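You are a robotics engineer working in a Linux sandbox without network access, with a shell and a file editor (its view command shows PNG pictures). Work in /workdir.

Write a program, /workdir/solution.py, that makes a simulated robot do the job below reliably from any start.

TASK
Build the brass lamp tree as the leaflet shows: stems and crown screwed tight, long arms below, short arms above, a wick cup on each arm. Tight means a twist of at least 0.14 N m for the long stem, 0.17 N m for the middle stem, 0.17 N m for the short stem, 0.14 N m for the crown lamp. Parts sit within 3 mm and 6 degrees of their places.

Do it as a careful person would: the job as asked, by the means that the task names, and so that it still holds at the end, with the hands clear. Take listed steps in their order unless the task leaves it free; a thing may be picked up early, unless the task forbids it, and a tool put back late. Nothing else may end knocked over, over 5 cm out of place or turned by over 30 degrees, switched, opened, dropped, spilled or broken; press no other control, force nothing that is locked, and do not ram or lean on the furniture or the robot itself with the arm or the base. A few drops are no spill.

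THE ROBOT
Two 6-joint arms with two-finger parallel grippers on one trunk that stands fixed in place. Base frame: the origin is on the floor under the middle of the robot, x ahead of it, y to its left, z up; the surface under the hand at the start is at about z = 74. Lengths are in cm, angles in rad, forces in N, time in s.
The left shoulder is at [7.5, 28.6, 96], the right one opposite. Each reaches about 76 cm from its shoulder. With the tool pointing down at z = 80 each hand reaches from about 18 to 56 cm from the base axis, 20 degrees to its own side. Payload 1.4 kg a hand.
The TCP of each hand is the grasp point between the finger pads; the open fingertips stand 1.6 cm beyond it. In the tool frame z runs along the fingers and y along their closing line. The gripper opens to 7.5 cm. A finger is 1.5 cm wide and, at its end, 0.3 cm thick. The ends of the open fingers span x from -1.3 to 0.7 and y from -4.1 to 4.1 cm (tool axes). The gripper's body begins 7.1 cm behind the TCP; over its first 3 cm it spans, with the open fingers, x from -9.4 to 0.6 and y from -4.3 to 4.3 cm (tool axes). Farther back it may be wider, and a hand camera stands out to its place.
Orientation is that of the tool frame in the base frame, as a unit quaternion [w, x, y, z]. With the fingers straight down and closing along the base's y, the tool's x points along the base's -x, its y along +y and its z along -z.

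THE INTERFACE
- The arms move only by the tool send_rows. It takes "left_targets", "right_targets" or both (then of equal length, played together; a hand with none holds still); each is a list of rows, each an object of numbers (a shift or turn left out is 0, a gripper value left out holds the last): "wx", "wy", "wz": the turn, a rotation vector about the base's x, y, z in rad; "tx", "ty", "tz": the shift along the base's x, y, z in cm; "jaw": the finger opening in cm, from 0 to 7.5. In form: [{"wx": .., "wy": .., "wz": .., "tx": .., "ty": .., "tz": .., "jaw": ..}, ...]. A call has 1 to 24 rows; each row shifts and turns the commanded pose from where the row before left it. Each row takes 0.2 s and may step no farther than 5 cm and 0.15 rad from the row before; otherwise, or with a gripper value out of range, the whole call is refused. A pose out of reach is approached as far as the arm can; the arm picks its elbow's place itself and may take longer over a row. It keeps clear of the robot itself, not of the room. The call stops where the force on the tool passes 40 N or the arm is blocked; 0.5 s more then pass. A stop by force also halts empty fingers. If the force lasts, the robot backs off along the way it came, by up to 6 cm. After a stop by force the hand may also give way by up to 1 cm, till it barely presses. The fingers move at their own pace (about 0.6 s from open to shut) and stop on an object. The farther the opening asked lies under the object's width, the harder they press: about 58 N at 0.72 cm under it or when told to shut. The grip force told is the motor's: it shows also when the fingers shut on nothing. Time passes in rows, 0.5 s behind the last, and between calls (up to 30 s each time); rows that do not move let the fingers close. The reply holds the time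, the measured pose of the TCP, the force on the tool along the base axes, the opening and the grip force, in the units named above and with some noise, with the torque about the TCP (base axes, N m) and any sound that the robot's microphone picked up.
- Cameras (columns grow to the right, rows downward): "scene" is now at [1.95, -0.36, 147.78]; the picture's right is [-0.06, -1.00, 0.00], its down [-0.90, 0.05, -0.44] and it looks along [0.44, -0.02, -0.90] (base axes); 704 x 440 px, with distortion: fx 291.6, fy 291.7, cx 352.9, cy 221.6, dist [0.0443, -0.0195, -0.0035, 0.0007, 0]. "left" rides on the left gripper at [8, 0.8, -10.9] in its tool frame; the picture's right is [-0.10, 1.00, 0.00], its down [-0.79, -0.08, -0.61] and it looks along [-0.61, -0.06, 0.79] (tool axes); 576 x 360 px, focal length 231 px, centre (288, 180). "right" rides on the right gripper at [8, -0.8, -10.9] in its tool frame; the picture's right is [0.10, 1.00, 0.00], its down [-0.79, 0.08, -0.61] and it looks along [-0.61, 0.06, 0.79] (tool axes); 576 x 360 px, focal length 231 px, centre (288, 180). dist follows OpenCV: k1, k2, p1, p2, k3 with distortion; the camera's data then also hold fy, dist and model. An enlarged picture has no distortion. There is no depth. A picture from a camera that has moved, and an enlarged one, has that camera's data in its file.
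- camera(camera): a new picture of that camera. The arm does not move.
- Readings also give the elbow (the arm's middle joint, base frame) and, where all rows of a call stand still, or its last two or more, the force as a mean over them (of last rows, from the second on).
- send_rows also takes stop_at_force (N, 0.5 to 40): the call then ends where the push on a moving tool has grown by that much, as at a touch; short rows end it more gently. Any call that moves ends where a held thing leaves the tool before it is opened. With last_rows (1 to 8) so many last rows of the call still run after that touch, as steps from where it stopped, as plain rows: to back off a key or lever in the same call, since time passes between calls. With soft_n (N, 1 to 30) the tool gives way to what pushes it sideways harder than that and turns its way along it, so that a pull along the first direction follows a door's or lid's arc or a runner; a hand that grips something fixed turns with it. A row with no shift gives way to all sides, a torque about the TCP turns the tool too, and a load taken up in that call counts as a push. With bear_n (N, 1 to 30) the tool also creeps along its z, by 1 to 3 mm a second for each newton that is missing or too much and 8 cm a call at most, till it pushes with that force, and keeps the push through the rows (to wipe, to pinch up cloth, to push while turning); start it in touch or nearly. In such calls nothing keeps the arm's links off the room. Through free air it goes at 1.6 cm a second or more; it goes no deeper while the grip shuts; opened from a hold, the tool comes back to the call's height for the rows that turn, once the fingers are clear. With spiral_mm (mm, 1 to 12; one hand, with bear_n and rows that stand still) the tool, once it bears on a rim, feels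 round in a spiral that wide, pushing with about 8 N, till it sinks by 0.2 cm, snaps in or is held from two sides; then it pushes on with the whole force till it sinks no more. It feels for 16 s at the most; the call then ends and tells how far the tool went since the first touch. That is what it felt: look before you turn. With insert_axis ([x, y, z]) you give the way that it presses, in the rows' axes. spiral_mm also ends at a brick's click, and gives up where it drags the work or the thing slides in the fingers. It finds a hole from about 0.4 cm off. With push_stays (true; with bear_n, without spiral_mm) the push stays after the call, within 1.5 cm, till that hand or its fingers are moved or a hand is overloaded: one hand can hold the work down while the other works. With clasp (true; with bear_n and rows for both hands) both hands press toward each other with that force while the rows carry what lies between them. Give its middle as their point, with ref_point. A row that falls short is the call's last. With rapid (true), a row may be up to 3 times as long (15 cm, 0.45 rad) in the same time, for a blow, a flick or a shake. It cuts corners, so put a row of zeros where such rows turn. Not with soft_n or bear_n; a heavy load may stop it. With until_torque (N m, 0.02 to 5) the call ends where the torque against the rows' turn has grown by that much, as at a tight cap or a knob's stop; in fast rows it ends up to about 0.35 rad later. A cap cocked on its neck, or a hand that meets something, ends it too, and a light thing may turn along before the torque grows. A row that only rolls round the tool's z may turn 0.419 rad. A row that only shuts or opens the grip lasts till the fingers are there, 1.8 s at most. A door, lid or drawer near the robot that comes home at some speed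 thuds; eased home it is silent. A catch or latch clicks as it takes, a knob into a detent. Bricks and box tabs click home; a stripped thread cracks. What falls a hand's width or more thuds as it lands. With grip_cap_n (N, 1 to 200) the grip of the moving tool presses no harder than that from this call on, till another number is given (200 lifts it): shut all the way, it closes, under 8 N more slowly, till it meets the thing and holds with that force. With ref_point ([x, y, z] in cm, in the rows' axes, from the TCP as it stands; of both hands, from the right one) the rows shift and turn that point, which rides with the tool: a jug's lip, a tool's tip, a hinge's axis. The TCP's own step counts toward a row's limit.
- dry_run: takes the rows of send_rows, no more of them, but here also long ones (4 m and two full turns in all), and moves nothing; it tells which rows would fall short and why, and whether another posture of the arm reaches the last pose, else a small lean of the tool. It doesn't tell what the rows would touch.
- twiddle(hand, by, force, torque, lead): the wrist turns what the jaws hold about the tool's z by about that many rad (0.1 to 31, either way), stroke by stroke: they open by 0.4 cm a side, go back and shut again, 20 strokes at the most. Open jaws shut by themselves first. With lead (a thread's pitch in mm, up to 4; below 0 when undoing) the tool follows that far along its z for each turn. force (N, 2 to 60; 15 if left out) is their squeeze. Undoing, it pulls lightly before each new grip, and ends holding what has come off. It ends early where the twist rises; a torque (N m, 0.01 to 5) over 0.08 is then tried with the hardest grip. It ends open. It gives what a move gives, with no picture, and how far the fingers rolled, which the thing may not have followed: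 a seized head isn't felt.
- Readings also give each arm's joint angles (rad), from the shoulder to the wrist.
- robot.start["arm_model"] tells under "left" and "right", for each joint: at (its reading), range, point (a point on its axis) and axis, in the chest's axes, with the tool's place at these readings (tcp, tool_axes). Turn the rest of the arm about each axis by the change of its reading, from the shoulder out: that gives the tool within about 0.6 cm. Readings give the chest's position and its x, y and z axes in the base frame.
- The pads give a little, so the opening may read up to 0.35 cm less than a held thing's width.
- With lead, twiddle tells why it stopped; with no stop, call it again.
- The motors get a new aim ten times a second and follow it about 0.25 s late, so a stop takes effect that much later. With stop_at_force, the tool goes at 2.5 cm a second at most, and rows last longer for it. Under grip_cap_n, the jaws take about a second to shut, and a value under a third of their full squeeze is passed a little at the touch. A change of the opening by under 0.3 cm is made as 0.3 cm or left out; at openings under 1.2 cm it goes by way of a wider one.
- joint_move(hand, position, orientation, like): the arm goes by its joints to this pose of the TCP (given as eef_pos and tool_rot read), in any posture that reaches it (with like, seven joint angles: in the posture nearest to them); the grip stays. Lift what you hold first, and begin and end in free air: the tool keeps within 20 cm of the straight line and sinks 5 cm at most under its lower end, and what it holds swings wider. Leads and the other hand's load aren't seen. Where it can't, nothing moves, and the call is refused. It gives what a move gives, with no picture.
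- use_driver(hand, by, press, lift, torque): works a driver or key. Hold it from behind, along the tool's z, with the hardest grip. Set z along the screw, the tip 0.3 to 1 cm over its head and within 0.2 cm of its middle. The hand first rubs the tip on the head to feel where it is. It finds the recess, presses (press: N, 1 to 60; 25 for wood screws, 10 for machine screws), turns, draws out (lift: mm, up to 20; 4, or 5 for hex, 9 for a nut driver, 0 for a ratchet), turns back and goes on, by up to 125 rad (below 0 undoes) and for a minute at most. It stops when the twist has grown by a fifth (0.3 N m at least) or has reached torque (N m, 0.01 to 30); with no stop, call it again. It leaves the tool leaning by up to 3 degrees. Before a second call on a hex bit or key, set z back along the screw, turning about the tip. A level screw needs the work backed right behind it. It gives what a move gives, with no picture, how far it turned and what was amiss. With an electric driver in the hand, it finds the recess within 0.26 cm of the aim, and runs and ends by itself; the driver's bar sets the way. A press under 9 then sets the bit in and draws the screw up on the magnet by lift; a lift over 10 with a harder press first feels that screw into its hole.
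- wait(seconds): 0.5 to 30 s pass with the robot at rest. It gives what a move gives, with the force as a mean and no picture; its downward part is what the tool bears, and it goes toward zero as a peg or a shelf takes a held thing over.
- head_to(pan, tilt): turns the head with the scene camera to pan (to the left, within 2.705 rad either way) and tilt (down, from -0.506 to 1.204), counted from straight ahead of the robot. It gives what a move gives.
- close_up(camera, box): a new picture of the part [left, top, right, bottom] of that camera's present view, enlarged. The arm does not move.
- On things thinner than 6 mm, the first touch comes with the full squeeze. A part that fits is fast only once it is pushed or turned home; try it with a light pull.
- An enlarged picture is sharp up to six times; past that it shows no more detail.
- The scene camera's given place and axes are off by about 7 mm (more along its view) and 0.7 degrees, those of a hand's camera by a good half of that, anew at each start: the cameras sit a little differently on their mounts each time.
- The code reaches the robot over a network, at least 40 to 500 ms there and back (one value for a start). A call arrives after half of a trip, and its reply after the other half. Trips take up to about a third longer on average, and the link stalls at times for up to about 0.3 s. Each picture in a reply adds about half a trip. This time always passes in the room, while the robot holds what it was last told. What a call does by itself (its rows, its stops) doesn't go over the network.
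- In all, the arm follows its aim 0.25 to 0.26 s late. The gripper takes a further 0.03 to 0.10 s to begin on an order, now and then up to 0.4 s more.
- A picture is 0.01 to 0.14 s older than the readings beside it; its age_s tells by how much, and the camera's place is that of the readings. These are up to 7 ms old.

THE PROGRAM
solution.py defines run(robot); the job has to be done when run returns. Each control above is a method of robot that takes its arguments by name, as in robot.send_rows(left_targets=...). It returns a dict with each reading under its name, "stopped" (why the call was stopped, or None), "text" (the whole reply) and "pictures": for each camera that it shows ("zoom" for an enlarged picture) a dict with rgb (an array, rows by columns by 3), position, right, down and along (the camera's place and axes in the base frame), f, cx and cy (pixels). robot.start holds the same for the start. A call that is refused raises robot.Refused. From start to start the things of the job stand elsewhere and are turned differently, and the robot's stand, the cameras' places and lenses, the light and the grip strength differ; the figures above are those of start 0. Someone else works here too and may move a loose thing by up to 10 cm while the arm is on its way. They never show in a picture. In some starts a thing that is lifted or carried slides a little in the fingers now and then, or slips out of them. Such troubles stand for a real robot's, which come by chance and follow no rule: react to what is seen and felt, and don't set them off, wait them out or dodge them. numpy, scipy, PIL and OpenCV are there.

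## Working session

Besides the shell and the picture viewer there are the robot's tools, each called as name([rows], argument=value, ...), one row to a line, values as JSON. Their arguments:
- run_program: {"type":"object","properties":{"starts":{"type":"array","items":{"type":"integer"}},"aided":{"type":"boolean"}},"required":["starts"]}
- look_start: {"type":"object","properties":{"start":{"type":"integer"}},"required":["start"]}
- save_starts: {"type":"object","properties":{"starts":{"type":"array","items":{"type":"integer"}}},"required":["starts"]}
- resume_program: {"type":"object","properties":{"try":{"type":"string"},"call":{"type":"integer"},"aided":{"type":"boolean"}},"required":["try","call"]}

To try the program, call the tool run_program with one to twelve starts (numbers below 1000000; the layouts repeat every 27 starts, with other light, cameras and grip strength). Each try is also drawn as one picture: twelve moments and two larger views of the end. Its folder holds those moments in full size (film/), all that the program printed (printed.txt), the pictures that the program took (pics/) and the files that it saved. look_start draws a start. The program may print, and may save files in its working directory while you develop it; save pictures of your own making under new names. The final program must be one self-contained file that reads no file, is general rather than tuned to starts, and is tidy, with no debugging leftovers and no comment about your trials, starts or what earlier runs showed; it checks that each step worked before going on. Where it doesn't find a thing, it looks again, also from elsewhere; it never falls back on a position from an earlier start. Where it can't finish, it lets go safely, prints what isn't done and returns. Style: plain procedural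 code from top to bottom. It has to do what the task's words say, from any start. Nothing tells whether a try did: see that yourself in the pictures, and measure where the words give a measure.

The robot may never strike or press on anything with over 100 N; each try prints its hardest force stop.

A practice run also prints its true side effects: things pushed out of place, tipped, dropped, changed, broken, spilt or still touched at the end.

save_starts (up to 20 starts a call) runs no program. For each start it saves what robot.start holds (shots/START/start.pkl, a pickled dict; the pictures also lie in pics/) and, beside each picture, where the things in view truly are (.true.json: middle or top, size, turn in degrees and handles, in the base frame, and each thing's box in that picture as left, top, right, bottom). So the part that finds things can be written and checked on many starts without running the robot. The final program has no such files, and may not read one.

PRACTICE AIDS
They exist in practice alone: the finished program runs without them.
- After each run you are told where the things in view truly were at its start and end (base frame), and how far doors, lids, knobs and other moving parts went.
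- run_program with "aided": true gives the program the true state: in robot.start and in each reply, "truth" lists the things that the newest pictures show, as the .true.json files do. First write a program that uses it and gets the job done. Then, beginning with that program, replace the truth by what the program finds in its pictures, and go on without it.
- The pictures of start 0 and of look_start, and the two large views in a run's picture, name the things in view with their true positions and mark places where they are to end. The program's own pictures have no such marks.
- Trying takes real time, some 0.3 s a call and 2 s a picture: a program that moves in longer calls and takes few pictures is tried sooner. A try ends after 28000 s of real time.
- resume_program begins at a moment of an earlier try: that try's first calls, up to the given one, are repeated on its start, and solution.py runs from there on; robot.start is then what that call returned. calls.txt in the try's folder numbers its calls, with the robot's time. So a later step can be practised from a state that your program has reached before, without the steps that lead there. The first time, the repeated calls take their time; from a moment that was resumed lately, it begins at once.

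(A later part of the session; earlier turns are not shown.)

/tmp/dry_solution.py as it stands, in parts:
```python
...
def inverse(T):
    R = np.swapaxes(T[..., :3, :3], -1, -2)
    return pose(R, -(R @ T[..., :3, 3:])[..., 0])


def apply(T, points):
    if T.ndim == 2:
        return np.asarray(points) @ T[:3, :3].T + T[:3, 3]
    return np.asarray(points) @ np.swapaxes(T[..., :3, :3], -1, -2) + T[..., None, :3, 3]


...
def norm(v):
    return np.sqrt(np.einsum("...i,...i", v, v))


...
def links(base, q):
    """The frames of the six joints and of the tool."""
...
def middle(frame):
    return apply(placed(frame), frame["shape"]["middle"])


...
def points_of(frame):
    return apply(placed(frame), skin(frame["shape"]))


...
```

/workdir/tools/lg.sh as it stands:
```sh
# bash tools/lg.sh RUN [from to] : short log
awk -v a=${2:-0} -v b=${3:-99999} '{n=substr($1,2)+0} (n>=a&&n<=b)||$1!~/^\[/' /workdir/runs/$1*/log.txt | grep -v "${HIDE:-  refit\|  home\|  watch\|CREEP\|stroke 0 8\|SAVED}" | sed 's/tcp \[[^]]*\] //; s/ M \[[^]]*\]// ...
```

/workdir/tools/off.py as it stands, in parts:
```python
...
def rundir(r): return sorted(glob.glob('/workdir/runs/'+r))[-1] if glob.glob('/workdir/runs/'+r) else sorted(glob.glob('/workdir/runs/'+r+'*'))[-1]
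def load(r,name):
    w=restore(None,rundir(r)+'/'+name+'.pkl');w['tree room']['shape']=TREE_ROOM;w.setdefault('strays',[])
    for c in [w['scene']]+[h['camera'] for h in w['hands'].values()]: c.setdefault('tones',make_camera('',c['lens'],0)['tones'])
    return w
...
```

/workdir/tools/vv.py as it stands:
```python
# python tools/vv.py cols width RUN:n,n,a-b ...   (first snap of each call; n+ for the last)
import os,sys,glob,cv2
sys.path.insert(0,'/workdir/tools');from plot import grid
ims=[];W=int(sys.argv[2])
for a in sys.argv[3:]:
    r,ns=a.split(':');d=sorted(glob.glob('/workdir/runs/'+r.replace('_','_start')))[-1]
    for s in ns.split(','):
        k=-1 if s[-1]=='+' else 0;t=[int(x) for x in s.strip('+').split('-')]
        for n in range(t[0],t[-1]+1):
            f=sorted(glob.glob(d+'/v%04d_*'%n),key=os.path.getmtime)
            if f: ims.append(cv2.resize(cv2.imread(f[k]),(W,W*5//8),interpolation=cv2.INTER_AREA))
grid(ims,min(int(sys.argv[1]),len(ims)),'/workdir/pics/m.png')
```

```bash
cd /workdir && cat src/65_look.py
```

```text
# ---------------------------------------------------------------- looking
# The world holds the robot, its hands, the scene camera, the boards, the loose things and the tree.

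# How far a thing may lie from where it is believed to be: the spreads of its shift and of its turn.
GRIP_PLAY = (0.13, 0.05, 0.13), (0.025, 0.05, 0.025)
TABLE_PLAY = (0.3, 0.3, 0.11), (0.025, 0.025, 0.1)
FOOT_PLAY = (0.1, 0.1, 0.01), (1e-4, 1e-4, 0.01)
SEAT_PLAY = {"four-slot hub": (0.01, (0.001, 0.001, 0.05)), "three-slot hub": (0.01, (0.001, 0.001, 0.05)),
             "long arm": (0.02, 0.015), "short arm": (0.02, 0.015)}
SLIPS = (1, 0.2), (0, 0.2), (2, 0.2), (1, 0.42), (0, 0.45), (2, 0.45), (1, 0.65), (1, 0.9)
FINE = 0.15, 0.08, 0.04, 0.025


def frames_in(world):
    hands = list(world["hands"].values())
    return world["boards"] + world["loose"] + world["tree"] + hands + [h["held"] for h in hands if h["held"]]


def pixels_in(camera, points):
    """Where points of the room lie in a camera's whole picture."""
    lens = camera["lens"]
    local = apply(inverse(placed(camera)), points)
    flat = local[..., :2] / np.maximum(local[..., 2:], 0.1)
    square = np.minimum(norm(flat)[..., None] ** 2, 2)
    k1, k2 = lens["dist"][:2] if lens.get("dist") is not None else (0, 0)
    return lens["f"] * flat * (1 + k1 * square + k2 * square ** 2) + [lens["cx"], lens["cy"]]


def picture_size(camera):
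    return np.array(camera["lens"]["rgb"].shape[1::-1])


def in_sight(camera, point):
    pixel = pixels_in(camera, point)
    return np.all((pixel > 10) & (pixel < picture_size(camera) - 10))


def enlarged(world, camera, corner, size):
    corner = np.clip(corner, 0, picture_size(camera) - size)
    return world["robot"].close_up(camera=camera["name"], box=np.r_[corner, corner + size].tolist())["pictures"]["zoom"]


def view_of(world, camera, points, border=0.6):
    """An enlarged view that holds these points of the room, with a border in cm."""
    whole = picture_size(camera)
    pixels = np.clip(pixels_in(camera, points), 0, whole)
    spare = border * camera["lens"]["f"] / norm(points - placed(camera)[:3, 3]).min()
    size = whole * np.clip(np.max((np.ptp(pixels, axis=0) + 2 * spare) / whole), 1 / 6, 1)
    return make_view(enlarged(world, camera, (pixels.min(0) + pixels.max(0) - size) / 2, size), camera)


def whole_view(world, camera):
    return make_view(world["robot"].camera(camera=camera["name"])["pictures"][camera["name"]], camera)


def overview(world):
    """One fine view of the whole table from the scene camera."""
    camera = world["scene"]
    pixels = pixels_in(camera, np.array([(x, y, TABLE) for x in (17, 86) for y in (-66, 57)]))
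    pixels, size = np.clip(pixels, 0, picture_size(camera)), picture_size(camera) / 4.4
    columns, lines = (np.linspace(low, high - side, int((high - low - side) / (0.88 * side)) + 2)
                      for low, high, side in zip(pixels.min(0), pixels.max(0), size))
    return make_view(stitched([enlarged(world, camera, (u, v), size) for v in lines for u in columns]), camera)


def still_view(world, camera, points, border=0.6):
    """An enlarged view whose camera stays where it is now."""
    return view_of(world, dict(camera, T=placed(camera), parent=None), points, border)


def points_of(frame):
    return apply(placed(frame), skin(frame["shape"]))


def match(shares, counts):
    """The share of all fitted contours that met an edge."""
    return shares @ counts / max(counts.sum(), 40)


def missing_kinds(world):
    present = [frame.get("kind") for frame in frames_in(world)]
    return [kind for kind, count in KIT.items() if present.count(kind) < count]


def take_in(world, found):
    """Adds found things to the loose ones, the surest first, as far as the kit lacks them and their places are free."""
    for thing in sorted(found, key=lambda t: -t["quality"]):
        shared = [np.mean(shape_distance(other["shape"], apply(inverse(placed(other)), points_of(thing))) < 0.5)
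                  for other in world["loose"] + world["tree"]]
        if thing["kind"] in missing_kinds(world) and max(shared, default=0) < 0.45:
            world["loose"].append(thing)


def leaflet_frame(edge):
    """A slab that leans back from the leaflet's lower edge."""
    along = (edge[1] - edge[0]) * np.sign(edge[1, 1] - edge[0, 1])
    half = norm(along) / 2 + 0.5
    return {"T": shift(*edge.mean(0)) @ turn(2, np.arctan2(-along[0], along[1])),
            "shape": make_shape([plate([(0, 0), (20, 0), (20, 30), (12, 30)], -half, half, 5)])}


def first_survey(world):
    """Finds the table, the leaflet, the boards and the parts. Returns the view that showed them."""
    view = overview(world)
    small = shrunk(view, view["f"] / 640)
    _, wood, cloth, paper = materials(small["rgb"])
    region = find_table(small, cloth, paper)[2]
    world["boards"] = find_boards(view, small, wood & region)
    take_in(world, find_parts(view, small, region, list(KIT), world["boards"], [])[0])
    return view


def note_table(world, view):
    small = shrunk(view, view["f"] / 640)
    world["table"], edge, _ = find_table(small, *materials(small["rgb"])[2:])
    world["fixtures"] = [] if edge is None else [leaflet_frame(edge)]


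def note_strays(world):
    """Notes brass that lies where nothing is known to lie, for someone may have moved a thing there."""
    view = view_of(world, world["scene"], np.array([(x, y, TABLE) for x in (18, 64) for y in (-58, 56)]))
    known = np.zeros(view["rgb"].shape[:2], np.uint8)
    for frame in frames_in(world):
        paint(known, view, frame, 1)
    strange = (yellowness(cv2.blur(view["rgb"], (2, 2)) + 0.0) > 0.5) & (1 - cv2.dilate(known, None, iterations=4))
    for pixels in blobs(strange, 40):
        spots = on_level(view, pixels[::len(pixels) // 20], TABLE + 1.2)
        world["strays"].append({"T": np.eye(4), "shape": ball_shape(np.insert(spots, 3, 1.5, 1))})
        say('STRAY', spots.mean(0).round(1), len(pixels)); snap(view, [], [], 'stray')  # DEV


def sighting(world, hand):
    """The tool's true pose as its camera sees it among the things on the table, with the pairs that show it."""
    view = whole_view(world, dict(hand["camera"]))
    tool = view["camera"]["parent"] = {"T": hand["T"], "shape": hand["shape"], "read": hand["q"] - hand["offset"]}
    eye = placed(view["camera"])
    seen = [f for f in world["boards"] + world["loose"]
            if in_picture(view, project(view, middle(f))[0]) and norm(middle(f) - eye[:3, 3]) < 50]
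    if len(seen) < 3:
        return None
    tool["pairs"], tries = [(view, frame) for frame in seen], []
    depth = np.median([project(view, middle(frame))[1] for frame in seen])
    for roll in (0, -0.07, 0.07):
        rolled = eye @ turn(2, roll)
        tool["T"] = rolled @ inverse(hand["camera"]["T"])
        slide = likely_shifts(view, seen, [tool], 0.16 * depth, 1)[0]
        aimed = pose(swing(rolled[:3, 2] * depth + 0.7 * slide, rolled[:3, 2]) @ rolled[:3, :3], rolled[:3, 3])
        tool["T"] = aimed @ inverse(hand["camera"]["T"])
        shares, counts, covariance = fit(tool["pairs"], [belief(tool, 1, 0.05)], [tool], (0.9, 0.5, 0.3, 0.15, 0.06))
        tries.append((match(shares, counts), tool["T"], covariance))
        if tries[-1][0] > 0.66:
            break
    share, tool["T"], tool["covariance"] = max(tries, key=lambda t: t[0])
    return tool if share > 0.52 else None


def adjust_all(world, view, tools):
    """Fits the scene camera, the things and the tools' poses to all their views together."""
    things = world["boards"] + world["loose"]
    beliefs = [belief(world["scene"], 0.5, 0.01)] + [belief(tool, 1, 0.05) for tool in tools]
    for thing in things:
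        lifted = thing["kind"] in KIT and near_board(middle(thing), world["boards"], 4)
        tilt = 0.05 if lifted else 0.02 if thing["T"][2, 2] < 0.999 else 0.001
        beliefs.append(belief(thing, [2, 2, 0.3 if lifted else 0.01 + tilt], [tilt, tilt, 0.1]))
    pairs = [(view, thing) for thing in things] + [pair for tool in tools for pair in tool["pairs"]]
    fit(pairs, beliefs, things, (0.15, 0.08, 0.04))


def find_mount(world, hand):
    """Measures how a hand's camera sits, from the outlines of the open fingers."""
    camera, fingers = hand["camera"], {"T": np.eye(4), "parent": hand, "shape": finger_outlines()}
    views = [whole_view(world, camera), make_view(enlarged(world, camera, (178, 110), np.array([220, 138])), camera)]
    given, tries = belief(camera, 0.4, 0.005), []
    for slide in likely_shifts(views[1], [fingers], [], 1.0):
        for depth in (-0.6, 0, 0.6):
            camera["T"] = moved(given[1], -slide @ hand["T"][:3, :3]) @ shift(0, 0, depth)
            shares, _, _ = fit([(view, fingers) for view in views], [given], spreads=(0.2, 0.15, 0.1, 0.05, 0.03))
            tries.append((shares.mean(), camera["T"]))
    share, best = max(tries, key=lambda t: t[0])
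    camera["T"] = best if share > 0.7 else given[1]
    return share > 0.7


def refit(view, frames, free, shift_sigma, turn_sigma, others, reach=1.0):
    """Fits one free frame so that the frames lie on a view's edges, searching farther if need be."""
    pairs, given = [(view, frame) for frame in frames], belief(free, shift_sigma, turn_sigma)
    sense = -1 if any(free is link for link in lineage(view["camera"])) else 1
    axes = np.eye(3) if free.get("parent") is None else placed(free["parent"])[:3, :3]
    best = (0, given[1])
    for slide in likely_shifts(view, frames, others, reach) + [np.zeros(3)]:
        free["T"] = moved(given[1], sense * slide @ axes)
        shares, counts, _ = fit(pairs, [given], others, FINE)
        best = max(best, (match(shares, counts), free["T"]), key=lambda b: b[0])
        if best[0] > 0.68:
            break
    free["T"] = best[1] if best[0] > 0.35 else given[1]
    return best[0]


def likely_poses(views, hand, thing, others):
    """Poses in which to look for a thing: as believed, shifted onto edges and, if held, turned between the fingers."""
    given, axes = thing["T"], np.eye(3) if thing["parent"] is None else placed(thing["parent"])[:3, :3]
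    turns = [turn(axis, sense * angle) for axis, angle in SLIPS for sense in (1, -1) if thing is hand["held"]]
    yield given
    for slip in [np.eye(4)] + turns:
        for view in views:
            start = thing["T"] = shift(0, 0, 1) @ slip @ shift(0, 0, -1) @ given
            for slide in likely_shifts(view, [thing], others, 1.0, 1 + (len(views) == 1)):
                yield moved(start, slide @ axes)


def refit_thing(views, hand, thing, play, others):
    """Fits a thing to views, the nearer to its believed pose the better. Tells how well it suits them."""
    given, best, points = thing["T"], (0, thing["T"]), skin(thing["shape"])
    for start in likely_poses(views, hand, thing, others):
        thing["T"] = start
        shares, counts, _ = fit([(view, thing) for view in views], [belief(thing, *play)], others, FINE)
        change = norm(apply(thing["T"], points) - apply(given, points)).mean()
        TRIED.append((match(shares, counts), change))  # DEV
        best = max(best, (match(shares, counts) - 0.08 * min(change, 1), thing["T"]), key=lambda b: b[0])
        if best[0] > 0.68:
            break
    thing["T"] = best[1] if best[0] > 0.4 else given
    return best[0]


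def is_hidden(views, frame, others, least=35):
    return sum(len(visible_edges(view, frame, others)[0]) for view in views) < least


def look_at(world, hand, thing):
    """Notes just where the hand's camera shows a thing. Tells whether it is about where it was believed to be, or hidden."""
    views, others, held = [view_of(world, hand["camera"], points_of(thing), 1.0)], frames_in(world), thing is hand["held"]
    return (is_hidden(views, thing, others, 35 if held else 70)
            or refit_thing(views, hand, thing, GRIP_PLAY if held else TABLE_PLAY, others) > 0.46)


def find_hand(world, hand):
    """Measures where a hand is among the boards and things that its camera shows."""
    view, frames, given = whole_view(world, hand["camera"]), world["boards"] + world["loose"], hand["T"]
    pairs = [(view, frame) for frame in frames if norm(middle(frame) - given[:3, 3]) < frame["shape"]["radius"] + 10]
    shares, counts, _ = fit(pairs, [belief(hand, 0.3, 0.004)], frames_in(world), (0.4, 0.25, *FINE))
    say('  find hand %.2f' % match(shares, counts), counts, (10 * difference(hand['T'], given)).round(1)); snap(view, frames, frames_in(world), 'hand')  # DEV
    hand["T"] = hand["T"] if match(shares, counts) > 0.45 else given
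    hand["base"] = hand["T"] @ inverse(forward(np.eye(4), hand["q"]))


def watch(world, hand, thing, play, part):
    """Measures from all three cameras how a thing lies to the seat of a part. Tells whether both were seen."""
    others, support = frames_in(world), part["parent"]
    seat = seat_of(part)[:3, 3]
    points = np.vstack([points_of(thing), seat + 3 * np.eye(3), seat - 3 * np.eye(3)])
    near = [p for p in without(world["tree"], thing) if norm(middle(p) - seat) < p["shape"]["radius"] + 5]
    views = [view_of(world, hand["camera"], points)]
    beliefs = [belief(hand, 0.15, 0.003), belief(world["tree"][0], *FOOT_PLAY)]
    beliefs += [belief(link, *SEAT_PLAY[link["kind"]]) for link in lineage(support) if link["kind"] in SEAT_PLAY]
    refit(views[0], near, hand, 0.2, 0.003, others, 0.8)
    for camera in (world["scene"], world["hands"][OTHER[hand["side"]]]["camera"]):
        if in_sight(camera, seat):
            view = still_view(world, camera, points)
            given = belief(view["camera"], 0.2, 0.002)
            if any(refit(view, frames, view["camera"], 0.2, 0.002, others, 0.8) > 0.45 for frames in (near, near + [thing])):
                views.append(view)
                beliefs.append(given)
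    hidden = thing is hand["held"] and is_hidden(views, thing, others)
    if not hidden:
        refit_thing(views, hand, thing, play, others)
    pairs = [(view, frame) for frame in [thing] + near for view in views]
    shares, counts, _ = fit(pairs, beliefs + [belief(thing, *play)], others, FINE)
    say('  watch', len(views), '%.2f' % match(shares[len(views):], counts[len(views):]), shares[:len(views)].round(2), counts[:len(views)])  # DEV
    for view in views: snap(view, near + [thing], others, 'w')  # DEV
    hand["base"] = hand["T"] @ inverse(forward(np.eye(4), hand["q"]))
    k = len(views)
    return (hidden or match(shares[:k], counts[:k]) > 0.48) and (counts[k:].sum() < 60 or match(shares[k:], counts[k:]) > 0.45)
```

```bash
cd /workdir && cat > /tmp/a.py <<'E'
exec(open('/workdir/tools/off.py').read())
r='037_start94'
w=load(r,'t1512')
ms=[m for m in pickle.load(open(rundir(r)+'/moves.pkl','rb')) if m['side']=='right' and (1505<=m['n']<=1514 or 1566<=m['n']<=1579)]
h=w['hands']['right']
for m in ms:
    q=m['q'];F=links(h['base'],q)
    out=[]
    for i,f in enumerate(w['tree']):
        p=apply(inverse(F[2]),points_of(f))
        d=norm(p-np.clip(p[:,2:],0,FOREARM)*UP);k=d.argmin()
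        if d[k]<6.5: out.append((f['kind'],round(d[k],1),p[k].round(1).tolist()))
    print(m['n'],(1e3*(m['goal']-q)).round(0),out)
w=load(r,'w54')
print([(t['kind'],middle(t).round(1).tolist(),round(t['T'][2,2],2)) for t in w['loose'] if middle(t)[0]>60])
E
timeout 100 python /tmp/a.py | sed 's/np.float64//g'; HIDE='SAVED\|restate\|CREEP\|refit\|STRAY' W=150 bash tools/lg.sh 037_start94 1351 1367 | head -20; cat src/85_recover.py
```

```text
1507 [  3.  10. -15.  10.  -3.  -2.] [('short arm', (6.0), [4.4, -4.0, 10.1]), ('crown', (6.0), [1.3, -5.9, 4.3]), ('cup', (3.6), [2.8, -2.4, 10.1])]
1509 [ -5.  16.  37. -11.   0.  -8.] [('short arm', (6.0), [4.0, -4.5, 9.0]), ('crown', (6.4), [0.4, -6.3, 3.3]), ('cup', (3.7), [2.4, -2.8, 8.9])]
1510 [ -2.  19. -12.   3.   1.  -2.] [('short arm', (5.7), [3.6, -4.3, 9.1]), ('crown', (6.2), [0.2, -6.2, 3.3]), ('cup', (3.3), [2.0, -2.7, 9.0])]
1511 [-2. 12.  1.  7. -0. -1.] [('short arm', (5.6), [3.5, -4.4, 9.1]), ('crown', (6.3), [0.1, -6.3, 3.3]), ('cup', (3.3), [1.9, -2.8, 9.0])]
1566 [-4. -6. -2. -1.  1. -7.] [('short arm', (6.2), [3.7, -4.9, 9.2]), ('cup', (3.9), [2.0, -3.3, 9.1])]
1567 [ 2.  0. -3. -0. -2. -0.] [('short arm', (6.0), [3.8, -4.7, 9.2]), ('cup', (3.7), [2.1, -3.1, 9.1])]
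1569 [ -1.  33. -20.  16.   1.  -0.] [('short arm', (6.0), [3.6, -4.7, 8.9]), ('cup', (3.7), [2.0, -3.1, 8.8])]
1570 [-7. 12. -0.  0.  5. -0.] [('short arm', (5.9), [3.2, -5.0, 8.7]), ('cup', (3.7), [1.6, -3.3, 8.4])]
1571 [-6.  5.  7.  1. -2.  0.] [('short arm', (5.9), [3.0, -5.0, 8.7]), ('cup', (3.6), [1.4, -3.3, 8.3])]
1572 [-5.  7.  0. -1. -2. -0.] [('short arm', (5.8), [3.0, -5.0, 8.7]), ('cup', (3.6), [1.3, -3.3, 8.3])]
1573 [-6.  5. -0.  1. -0. -0.] [('short arm', (5.7), [2.9, -4.9, 8.6]), ('cup', (3.5), [1.3, -3.3, 8.3])]
1574 [-5.  3.  0.  0.  0.  0.] [('short arm', (5.7), [2.8, -4.9, 8.6]), ('cup', (3.5), [1.2, -3.3, 8.3])]
1575 [ -3.   0.  26. -23.   2.  -0.] [('short arm', (5.7), [3.0, -4.9, 8.6]), ('cup', (3.5), [1.4, -3.2, 8.2])]
1576 [-14.  -9.   3.  18.   3.  -2.] [('short arm', (5.5), [2.3, -5.0, 7.9]), ('cup', (3.8), [-0.4, -3.8, 7.2])]
1577 [11. -3. 19. -4. -2.  2.] [('short arm', (4.8), [1.2, -4.6, 7.8]), ('cup', (2.9), [-0.3, -2.9, 7.3]), ('cup', (6.2), [1.6, -5.5, -2.3])]
1578 [-1.  0.  4. -0. -0.  0.] [('short arm', (5.2), [2.3, -4.6, 8.1]), ('cup', (3.4), [-0.4, -3.3, 7.3]), ('cup', (6.5), [1.7, -5.8, -2.4])]
1579 [ 1.  0. -2.  5. -1. -1.] [('short arm', (5.1), [2.3, -4.6, 8.1]), ('cup', (3.3), [-0.4, -3.3, 7.3]), ('cup', (6.5), [1.7, -5.8, -2.4])]
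[('three-slot hub', [64.7, 17.2, 74.8], (1.0)), ('long arm', [66.6, 6.5, 75.3], (0.99)), ('long arm', [60.2, -47.0, 75.4], (0.99)), ('cup', [77.9, -35.0, 75.5], (1.0)), ('cup', [67.6, -12.3, 75.5], (1.0)), ('long arm', [61.8, -22.2, 78.0], (0.99))]
[1351 2268s] thing cup 3 0.79 first 0.79 n 1 [0.2 0. 0.1] [ 8. 15. -0.]
[1351 2268s] watch 3 0.87 [0.81 0.84 0.76] [226. 297. 285.]
[1351 2268s] SEAT cup [-0.1 0.1 0.4] [-12. -8. -8.]
[1351 2268s] sweep 362 183 85 gain 6.4 [-6.3 4.4 0. ]
[1351 2268s] SWEEP cup [ 77.9 -35. 75.5] [-6.7 4.3 0. ] lean 45
[1355 2280s] thing cup 1 0.73 first 0.76 n 1 [ 1.3 3.9 -0.9] [ 4. -7. 2.]
[1356 2282s] home 1 [16.2 6. 0.2] -> [ 0.2 -1.4 -1.6] [-5. 2. 0.]
[1357 2282s] thing cup 1 0.71 first 0.72 n 1 [ 0.4 -0.7 -0.5] [ 2. -3. 8.]
[1358 2284s] home 1 [ 8.6 0.4 -10.8] -> [1. 1.4 2.1] [-0. -5. 0.]
[1363 2291s] home 4 [ -4.8 -9.2 -13.9] -> [-0.3 -4.3 -0.2] [ 2. 14. -8.]
[1367 2304s] TROUBLE the cup had to be swept into reach
Traceback (most recent call last):
 File "solution.py", line 2576, in run
 try: trial(Spy(robot))
 ~~~~~^^^^^^^^^^^^
 File "solution.py", line 2501, in run
 job(world)
 ~~~^^^^^^^
 File "solution.py", line 2489, in build_tree
 add_part(world)
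# ---------------------------------------------------------------- looking again

TREE_ROOM = turned((11.2, 0), (11.2, 16), (8.5, 16.5), (8.5, 23.2), (3, 23.5), (3, 28.5))


def put_away(world, hand):
    """Sets the held thing down on a free spot: as it rests best, or else as it is held."""
    thing = hand["held"]
    rests = np.vstack([spare_places(world, thing, rest) for rest in rests_of(thing["kind"]) * 5])
    rests = rests @ turn(2, RANDOM.uniform(0, 2 * np.pi, len(rests)) * (thing["kind"] not in ARM_REACH))
    goals = np.vstack([rests, spare_places(world, thing, placed(thing))])
    costs = 0.02 * norm((goals - placed(thing))[:, :3, 3]) - 0.5 * goals[:, 2, 2] + 3 * (np.arange(len(goals)) >= len(rests))
    costs = work_costs(hand, goals @ inverse(thing["T"]), np.full(len(goals), hand["jaw"]), obstacles(world) + world["strays"], costs)
    check(costs.min() < np.inf, "no place to set down the " + thing["kind"])
    set_down(world, hand, goals[np.argmin(costs)])


def clear_hands(world):
    """Lifts the hands off whatever they touch, empties them and parks them."""
    hands = sorted(world["hands"].values(), key=lambda hand: hand["held"] is None)
    for hand in hands:
        take_readings(hand, world["robot"].wait(seconds=0.5))
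        hand["held"] = hand["held"] if hand["jaw"] > 0.2 else None
        if not hand["held"] and hand["jaw"] < WIDE_OPEN - 0.3:
            set_jaws(hand, opening_for(hand["jaw"]))
        q = joints_for(hand["base"], shift(0, 0, np.arange(5)) @ hand["T"])
        gap = gaps(body_balls(hand, q, hand["jaw"]), obstacles(world), 2)
        rising = np.cumprod((gap > min(gap[0], 0.3) - 0.1) & (joint_room(hand, q) > 0)) > 0
        if rising[1] and (hand["held"] or gap[0] < 2):
            follow(hand, list(q[rising][1:]), 0.3, free=False, may_stop=True)
    for hand in hands:
        if hand["held"]:
            put_away(world, hand)
        travel(world, hand, PARKED[hand["side"]], WIDE_OPEN)
        reset_base(hand)


def is_gone(views, frame, others):
    """Whether the views show a frame's place, but not its shape there."""
    given = frame["T"]
    shares, counts, _ = fit([(view, frame) for view in views], [belief(frame, 0.1, 0.02)], others, (0.2, 0.1, 0.05))
    frame["T"] = given
    if match(shares, counts) < 0.65: say('  gone?', frame['kind'], middle(frame).round(0), shares.round(2), counts)  # DEV
    return counts.sum() > 30 and match(shares, counts) < (0.5 if frame["kind"] in KIT else 0.25)


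def trunk_of(world):
    return [part for part in world["tree"] if part["kind"] not in ("cup", *ARM_REACH)]


def find_foot(world, view):
    """Measures anew where the tree stands, for it may slide on the table."""
    foot, trunk, others = world["tree"][0], trunk_of(world), frames_in(world)
    given, tries = foot["T"], []
    for slide in [np.zeros(3)] + likely_shifts(view, trunk, others, 11):
        foot["T"] = moved(given, slide)
        settle(view, foot, [])
        tries.append((refit(view, trunk, foot, (0.3, 0.3, 0.001), 1e-4, others, 1.5) - 0.01 * norm(slide), foot["T"]))
    foot["T"] = max(tries, key=lambda t: t[0])[1]
    say('FOOT', np.round([t[0] for t in tries], 2), (10 * difference(foot['T'], given)[:3]).round(1))  # DEV


def turn_to_arms(views, hub, arms, others):
    """Turns a hub about its axis until the arms in it lie on the views' edges."""
    given = hub["T"]
    best, period = (0.4, given), 2 * np.pi / (len(arms) if len(arms) == SLOTS[hub["kind"]] else 1)
    for angle in sorted(wrap(np.arange(0, period, 0.08), period), key=abs):
        hub["T"] = given @ turn(2, angle)
        pairs = [(view, arm) for view in views for arm in arms]
        shares, counts, _ = fit(pairs, [belief(hub, *SEAT_PLAY[hub["kind"]])], others, (0.25, 0.1))
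        best = max(best, (match(shares, counts), hub["T"]), key=lambda b: b[0])
        if best[0] > 0.7:
            break
    say('  arms %.2f' % best[0], '%.2f' % difference(best[1], given)[5], shares.round(1), counts)  # DEV
    hub["T"] = best[1]
    check(best[0] > 0.4 or len(arms) == 1, "the arms of the tree can't be made out")


def find_tree(world):
    """Measures anew how the tree stands and how its hubs are turned. Returns the views that show it."""
    hand, foot = world["builder"], world["tree"][0]
    centre = apply(foot["T"], (0, 0, 16))
    reset_base(hand)
    for q in viewpoints(world, hand, centre, 26, 0.9)[:1]:
        take_places(world, q, WIDE_OPEN, centre)
    points, others = apply(foot["T"], skin(TREE_ROOM)[::20]), frames_in(world)
    views = [still_view(world, camera, points) for camera in (world["scene"], hand["camera"], world["helper"]["camera"])
             if in_sight(camera, centre)]
    find_foot(world, views[0])
    views = [view for view in views if refit(view, trunk_of(world), view["camera"], 0.3, 0.002, others, 1.5) > 0.45]
    check(views, "the tree can't be made out")
    for hub in (part for part in world["tree"] if part["kind"] in SLOTS):
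        arms = [part for part in world["tree"] if part["parent"] is hub and part["done"]]
        if arms:
            turn_to_arms(views, hub, arms, others)
        else:
            turn_to_slots(views, hub, others)
        fit([(view, part) for view in views for part in [hub] + arms], [belief(hub, *SEAT_PLAY[hub["kind"]])], others, (0.1, 0.05))
        say('HUB', hub['kind'], len(views), 'yaw %.1f' % np.degrees(np.arctan2(*placed(hub)[1::-1, 0])))  # DEV
    for view in views: snap(view, world['tree'], others, 'tree')  # DEV
    return views


def look_over_tree(world):
    """Notes the arms and cups that seem to have left their places."""
    views = find_tree(world)
    for part in world["tree"]:
        if part["kind"] in ("cup", *ARM_REACH) and not any(other["parent"] is part for other in world["tree"]):
            part["done"] &= not is_gone(views, part, frames_in(world))


def examine(world, part):
    """Looks at a doubtful part of the tree, from several sides if need be. One that is out of place counts as loose."""
    hand, seated = world["builder"], None
    for distance, steepness in ((20, 0.5), (23, 0.9), (26, 0.6)):
        places = viewpoints(world, hand, middle(part), distance, steepness)
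        if seated is None and len(places):
            take_places(world, places[0], WIDE_OPEN, seat_of(part)[:3, 3])
            seated = is_seated(world, part, UNSCREWED if part["kind"] in TWISTS else 0.2)
    part["lost"] = seated is None
    if not seated:
        world["tree"] = without(world["tree"], part)
        world["loose"] += [] if part["lost"] else [make_thing(part["kind"], placed(part))]


def find_missing(world, view, small, region):
    """Things of the missing kinds in a region of a view, also on the boards or the foot, and the places of other brass."""
    known = frames_in(world)[len(world["boards"]):]
    return find_parts(view, small, region, missing_kinds(world), world["boards"] + world["tree"][:1], known)


def look_closer(world, scene_view, place, guesses):
    """Looks for missing things round a place with a hand's camera, and judges all things there anew by both views."""
    hand = nearest_hand(world, place)
    places = viewpoints(world, hand, place, 22, np.interp(norm((place - hand["base"][:3, 3])[:2]), (45, 70), (1.3, 0.8)))
    if not len(places):
        return
    travel(world, hand, places[0], WIDE_OPEN)
    view = still_view(world, hand["camera"], place[None], 8)
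    small = shrunk(view, view["f"] / (8 * project(view, place)[1]))
    region = cv2.circle(np.zeros(small["rgb"].shape[:2], np.uint8), project(small, place)[0].astype(int).tolist(), 80, 1, -1)
    others = world["boards"] + world["tree"]
    landmarks = [frame for frame in others + world["loose"] if norm(middle(frame) - place) < frame["shape"]["radius"] + 10]
    camera_play = 0.02 if refit(view, landmarks, view["camera"], 0.3, 0.002, frames_in(world)) > 0.55 else 0.3
    guesses += [thing for thing in world["loose"] if norm(middle(thing) - place) < 5]
    world["loose"] = [thing for thing in world["loose"] if norm(middle(thing) - place) >= 5]
    found = find_missing(world, view, small, region)[0] + [thing for thing in guesses if norm(middle(thing) - place) < 5]
    guesses[:] = [thing for thing in guesses if norm(middle(thing) - place) >= 5]
    for thing in found:
        closer = dict(view, camera=dict(view["camera"]))
        beliefs = [belief(thing, (0.3, 0.3, 0.06), 0.05), belief(closer["camera"], camera_play, 0.001)]
        shares, counts, _ = fit([(closer, thing), (scene_view, thing)], beliefs, others + world["loose"], (0.3, 0.15, 0.08, 0.04))
        say('  closer', thing['kind'], middle(thing).round(1), '%.2f' % thing['quality'], shares.round(2), counts, 'low %.2f' % points_of(thing)[:, 2].min())  # DEV
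        thing["quality"] = match(shares, counts)
    snap(view, found, others, 'closer')  # DEV
    take_in(world, [thing for thing in found if thing["quality"] > 0.55])


def survey(world):
    """Looks over the table again, forgets the things that have moved, and searches for all that are missing."""
    for hand in world["hands"].values():
        travel(world, hand, PARKED[hand["side"]], WIDE_OPEN)
    view, others, troubled = overview(world), frames_in(world), world["in work"]
    small = shrunk(view, view["f"] / 640)
    _, wood, cloth, paper = materials(small["rgb"])
    region = find_table(small, cloth, paper)[2]
    if any(is_gone([view], board, others) for board in world["boards"]):
        world["boards"] = max(find_boards(view, small, wood & region), world["boards"], key=len)
    world["loose"] = [thing for thing in world["loose"] if not is_gone([view], thing, others)]
    kept = [middle(thing) for thing in world["loose"]]
    found, puzzles = find_missing(world, view, small, region)
    say('SURVEY', missing_kinds(world), [(t['kind'], middle(t).round(0), round(t['quality'], 2)) for t in found], np.round(puzzles))  # DEV
    snap(view, world['loose'] + found, others, 'survey')  # DEV
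    blind_spots = [apply(board["T"], (0, y, 1)) for board in world["boards"] for y in (-7, 7)]
    blind_spots += [foot["T"][:3, 3] + (x, y, 1) for foot in world["tree"][:1] for x, y in ((11, 0), (4, 11), (4, -11))]
    for place in [middle(thing) for thing in found] + puzzles[:4] + blind_spots:
        if missing_kinds(world):
            look_closer(world, view, place, found)
    take_in(world, found)
    world["strays"] = []
    note_strays(world)
    for thing in world["loose"]:
        if troubled and thing["kind"] == troubled["kind"] and all(norm(middle(thing) - place) > 1 for place in kept):
            thing["troubles"] = troubled["troubles"] + 1


def look_again(world):
    """Finds out how things stand after a step has failed."""
    if world.pop('resumed', 0): return  # DEV
    clear_hands(world)
    if world["tree"]:
        find_foot(world, overview(world))
        look_over_tree(world)
    world["loose"] = without(world["loose"], world["in work"])
    for part in due_parts(world):
        if part["lost"] and part["parent"]["done"] and part["kind"] in missing_kinds(world):
            part["T"] = part["seat"]
            world["tree"].append(part)
    for part in [part for part in world["tree"] if not part["done"]]:
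        examine(world, part)
    survey(world)
```

```bash
cd /workdir && HIDE='SAVED\|restate\|CREEP\|refit\|STRAY\|closer\|home' W=130 bash tools/lg.sh 037_start99 120 420 | grep -v "^ \|^Trace\|^<" | head -70; python tools/vv.py 3 520 037_99:134-141,190,237
```

```text
[120 184s] thing cup 1 0.79 first 0.81 n 1 [-0.5 -0. 1.5] [-2. -2. -0.]
[120 184s] PICK the short arm right [ 73.5 -34.4 75.2] up 0.96 w 0.50 lean 56 cost 3.33 elbow 0.90
[121 184s] NOPATH 1
[124 192s] find hand 0.82 [253. 269. 35.] [-0.8 -1.8 -1.5 -0. -0. -0. ]
[130 198s] jaw 0.43
[132 201s] thing short arm 1 0.73 first 0.74 n 1 [-0.4 0.1 -0.5] [1. 1. 7.]
[132 201s] SET DOWN [ 46. -53.4 75.7] up 0.97
[133 201s] NOPATH 1
[136 208s] thing short arm 1 0.75 first 0.76 n 1 [ 0.8 0. -0.2] [ -0. -11. -5.]
[141 216s] thing short arm 1 0.75 first 0.77 n 1 [-0.1 0.5 3.2] [-22. 23. -10.]
[141 216s] PICK the foot left [61.1 9.1 76.4] up 1.00 w 2.58 lean 63 cost 0.57 elbow 1.54
[146 226s] thing foot 1 0.55 first 0.57 n 2 [-0.6 -2.5 -0.3] [-1. 10. 11.]
[148 228s] thing foot 1 0.54 first 0.52 n 2 [-0.1 -1.2 -2. ] [15. 11. -3.]
[151 233s] jaw 2.64
[153 237s] thing foot 1 0.45 first 0.48 n 31 [-2.2 0.3 -2. ] [ -6. -20. 11.]
[153 237s] TROUBLE the foot slipped
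[157 244s] SET DOWN [58.8 9.2 74. ] up 1.00
[161 248s] thing foot 1 0.47 first 0.48 n 33 [-0.2 0.1 -0.3] [-1. -6. 1.]
[169 265s] thing foot 1 0.51 first 0.53 n 2 [1.8 0.9 1.6] [ 9. -7. -1.]
[189 280s] SURVEY ['foot'] [('foot', ([59., 9., 76.]), (0.86))] []
[190 280s] PICK the foot left [58.6 9.5 76.4] up 1.00 w 2.58 lean 63 cost 0.88 elbow 2.02
[195 298s] thing foot 1 0.54 first 0.55 n 2 [ 0.8 1. -0.2] [1. 0. 1.]
[197 300s] thing foot 1 0.54 first 0.55 n 2 [ 0.7 -0.3 -1.8] [10. 16. 14.]
[200 304s] jaw 2.64
[202 309s] thing foot 1 0.42 first 0.45 n 32 [-2.1 -0. -1.8] [ 1. -22. -1.]
[202 309s] TROUBLE the foot slipped
[205 314s] SET DOWN [58.3 10.3 74. ] up 1.00
[209 318s] thing foot 1 0.46 first 0.46 n 32 [ 0. -0.1 0.1] [-0. -1. 1.]
[211 328s] STOPPED send_rows stopped in row 9 (left hand): the force on the tool changed by as much as was asked; the commanded po
[214 332s] thing foot 1 0.53 first 0.34 n 3 [ 2.7 0.2 -4.6] [-39. -86. -19.]
[232 340s] SURVEY ['foot'] [('foot', ([56., 11., 76.]), (0.88))] []
[237 355s] PICK the foot left [56. 11.5 76.4] up 1.00 w 2.58 lean 62 cost 1.15 elbow 2.12
[241 364s] thing foot 1 0.55 first 0.55 n 2 [ 0.1 0.1 -0.4] [-5. 2. 7.]
[243 366s] thing foot 1 0.57 first 0.57 n 2 [-0.7 -0.1 -0.6] [ 1. 2. -0.]
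[246 371s] jaw 2.6
[248 376s] thing foot 1 0.44 first 0.46 n 32 [-2. 0. -0.1] [-1. -8. 1.]
[248 376s] TROUBLE the foot slipped
[251 381s] SET DOWN [55.6 11.6 74. ] up 1.00
[255 384s] thing foot 1 0.43 first 0.40 n 31 [-0.1 -0.1 0.1] [ 1. -2. -2.]
[257 393s] STOPPED send_rows stopped in row 8 (left hand): the force on the tool changed by as much as was asked; the commanded po
[260 397s] thing foot 1 0.37 first 0.34 n 3 [0. 0. 0.] [0. 0. 0.]
[260 397s] TROUBLE the foot did not stay as it was set down
[281 409s] SURVEY ['foot'] [('foot', ([53., 13., 76.]), (0.89))] []
[285 421s] PICK the foot left [53. 12.7 76.4] up 1.00 w 2.58 lean 63 cost 1.30 elbow 2.31
[289 431s] thing foot 1 0.59 first 0.61 n 2 [-0.7 -2.4 -0.6] [ 1. 2. 21.]
[291 433s] thing foot 1 0.59 first 0.60 n 2 [ 1.1 -0.4 -1.7] [ 8. 17. 36.]
[296 440s] jaw 2.64
[298 445s] thing foot 1 0.42 first 0.45 n 32 [-1.9 0. -2.1] [ -1. -24. 2.]
[298 445s] TROUBLE the foot slipped
[301 450s] SET DOWN [52.9 13.2 74. ] up 1.00
[305 454s] thing foot 1 0.45 first 0.46 n 32 [-0.2 -0.2 0.4] [ 1. -3. -1.]
[307 462s] STOPPED send_rows stopped in row 5 (left hand): the force on the tool changed by as much as was asked; the commanded po
[310 466s] thing foot 1 0.46 first 0.35 n 3 [ 2.7 -0.2 -5.5] [-20. -83. -2.]
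[327 474s] SURVEY ['foot'] [('foot', ([50., 14., 76.]), (0.88))] []
[331 486s] PICK the foot left [50.4 14.2 76.4] up 1.00 w 2.58 lean 62 cost 1.16 elbow 2.35
[335 495s] thing foot 1 0.60 first 0.60 n 2 [-0.3 -0.7 -0.1] [ 4. -4. -2.]
[337 497s] thing foot 1 0.54 first 0.55 n 2 [ 1.3 -0.1 -1.7] [ 1. 21. -29.]
[340 502s] jaw 2.64
[342 506s] thing foot 1 0.44 first 0.46 n 30 [-1.8 -0.1 -2.1] [ 3. -21. -6.]
[342 506s] TROUBLE the foot slipped
[345 511s] SET DOWN [50.7 14.8 74. ] up 1.00
[349 515s] thing foot 1 0.47 first 0.47 n 32 [0. 0.1 0.1] [-1. 0. 1.]
[356 532s] thing foot 1 0.62 first 0.63 n 2 [-0.6 -1.2 0.4] [-3. 0. -0.]
[373 539s] SURVEY ['foot'] [('foot', ([51., 15., 76.]), (0.88))] []
[378 554s] PICK the foot left [50.6 14.7 76.4] up 1.00 w 2.58 lean 63 cost 0.81 elbow 2.42
[383 564s] thing foot 1 0.57 first 0.58 n 2 [ 0.1 -0.2 -0.3] [-6. 1. -2.]
[386 568s] thing foot 1 0.53 first 0.53 n 2 [ 0.6 -0.9 0.6] [ 4. 6. 29.]
[391 575s] jaw 2.6
[393 579s] thing foot 1 0.47 first 0.47 n 33 [ 0.4 0.1 -0.5] [-3. -9. 5.]
[393 579s] SET DOWN [ 40.4 -32.3 74. ] up 1.00
```

View /workdir/pics/m.png

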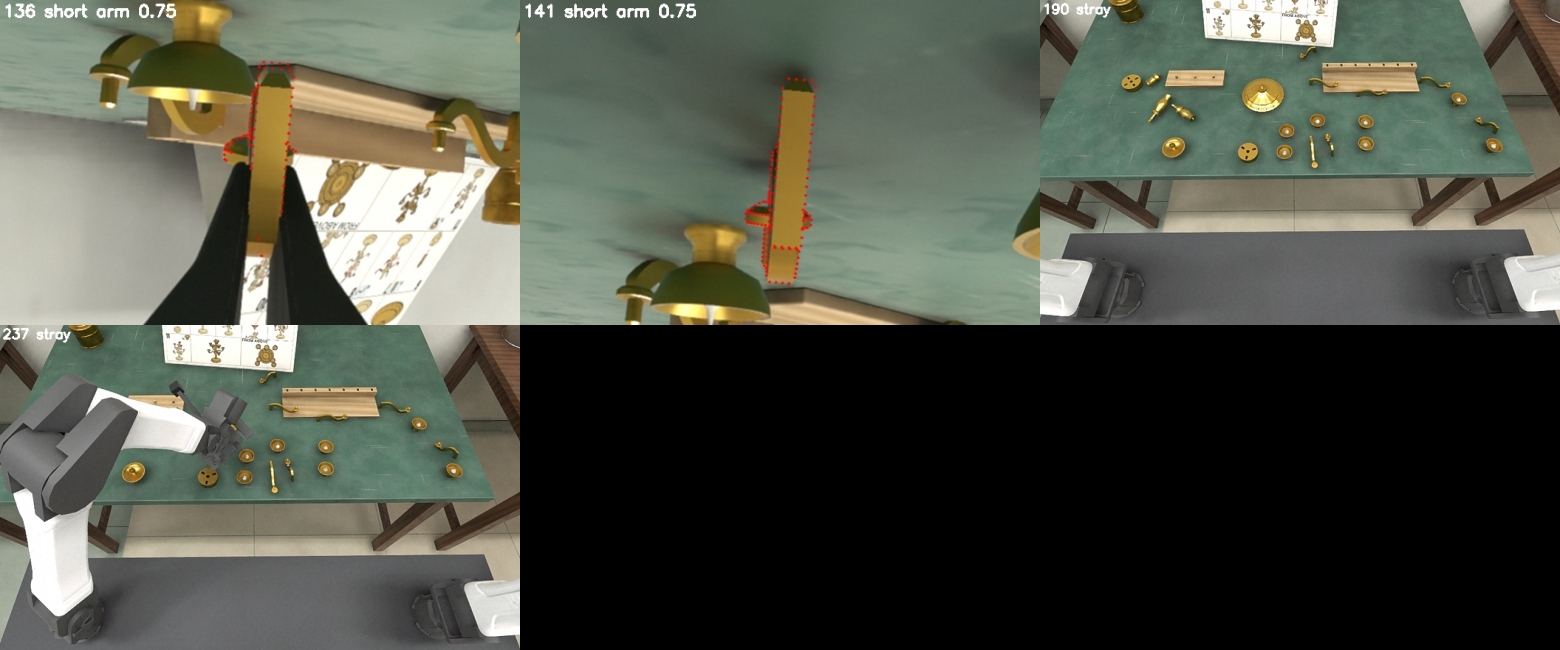

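```bash
cd /workdir && python tools/vv.py 2 700 037_99:148,153,202,260; grep -h "thing foot" runs/03[5-7]*/log.txt | awk '{print $6}' | sort -n | awk '{a[NR]=$1} END{for(i=1;i<=NR;i+=int(NR/25)) printf a[i]" "; print NR}'; grep -n "foot" src/30_shapes.py | cut -c1-250
```

```text
0.10 0.42 0.44 0.45 0.47 0.48 0.53 0.54 0.55 0.59 0.62 0.70 0.73 0.74 0.76 0.77 0.78 0.79 0.82 0.83 0.83 0.84 0.84 0.84 0.85 0.86 0.87 0.88 0.89 0.89 0.90 91
46:KIT = {"foot": 1, "long stem": 1, "middle stem": 1, "short stem": 1, "four-slot hub": 1, "three-slot hub": 1,
48:WEIGHTS = {"foot": 12, "long stem": 2.0, "middle stem": 1.5, "short stem": 1.0, "four-slot hub": 2.5, "three-slot hub": 2.2,
57:    "foot": turned((5.8, 0), (6, 0.22), (6, 0.8), (5.55, 1.2), (4.3, 1.7), (2.0, 2.7), (1.29, 3.27), (1.29, 3.8),
84:RESTS = {"foot": [(0, 0)], "long stem": [(0, 96), (0, 0)], "middle stem": [(0, 92), (0, 0)],
103:    foot = add("foot", None, np.eye(4))
104:    long_stem = add("long stem", foot, shift(0, 0, 3.8))
```

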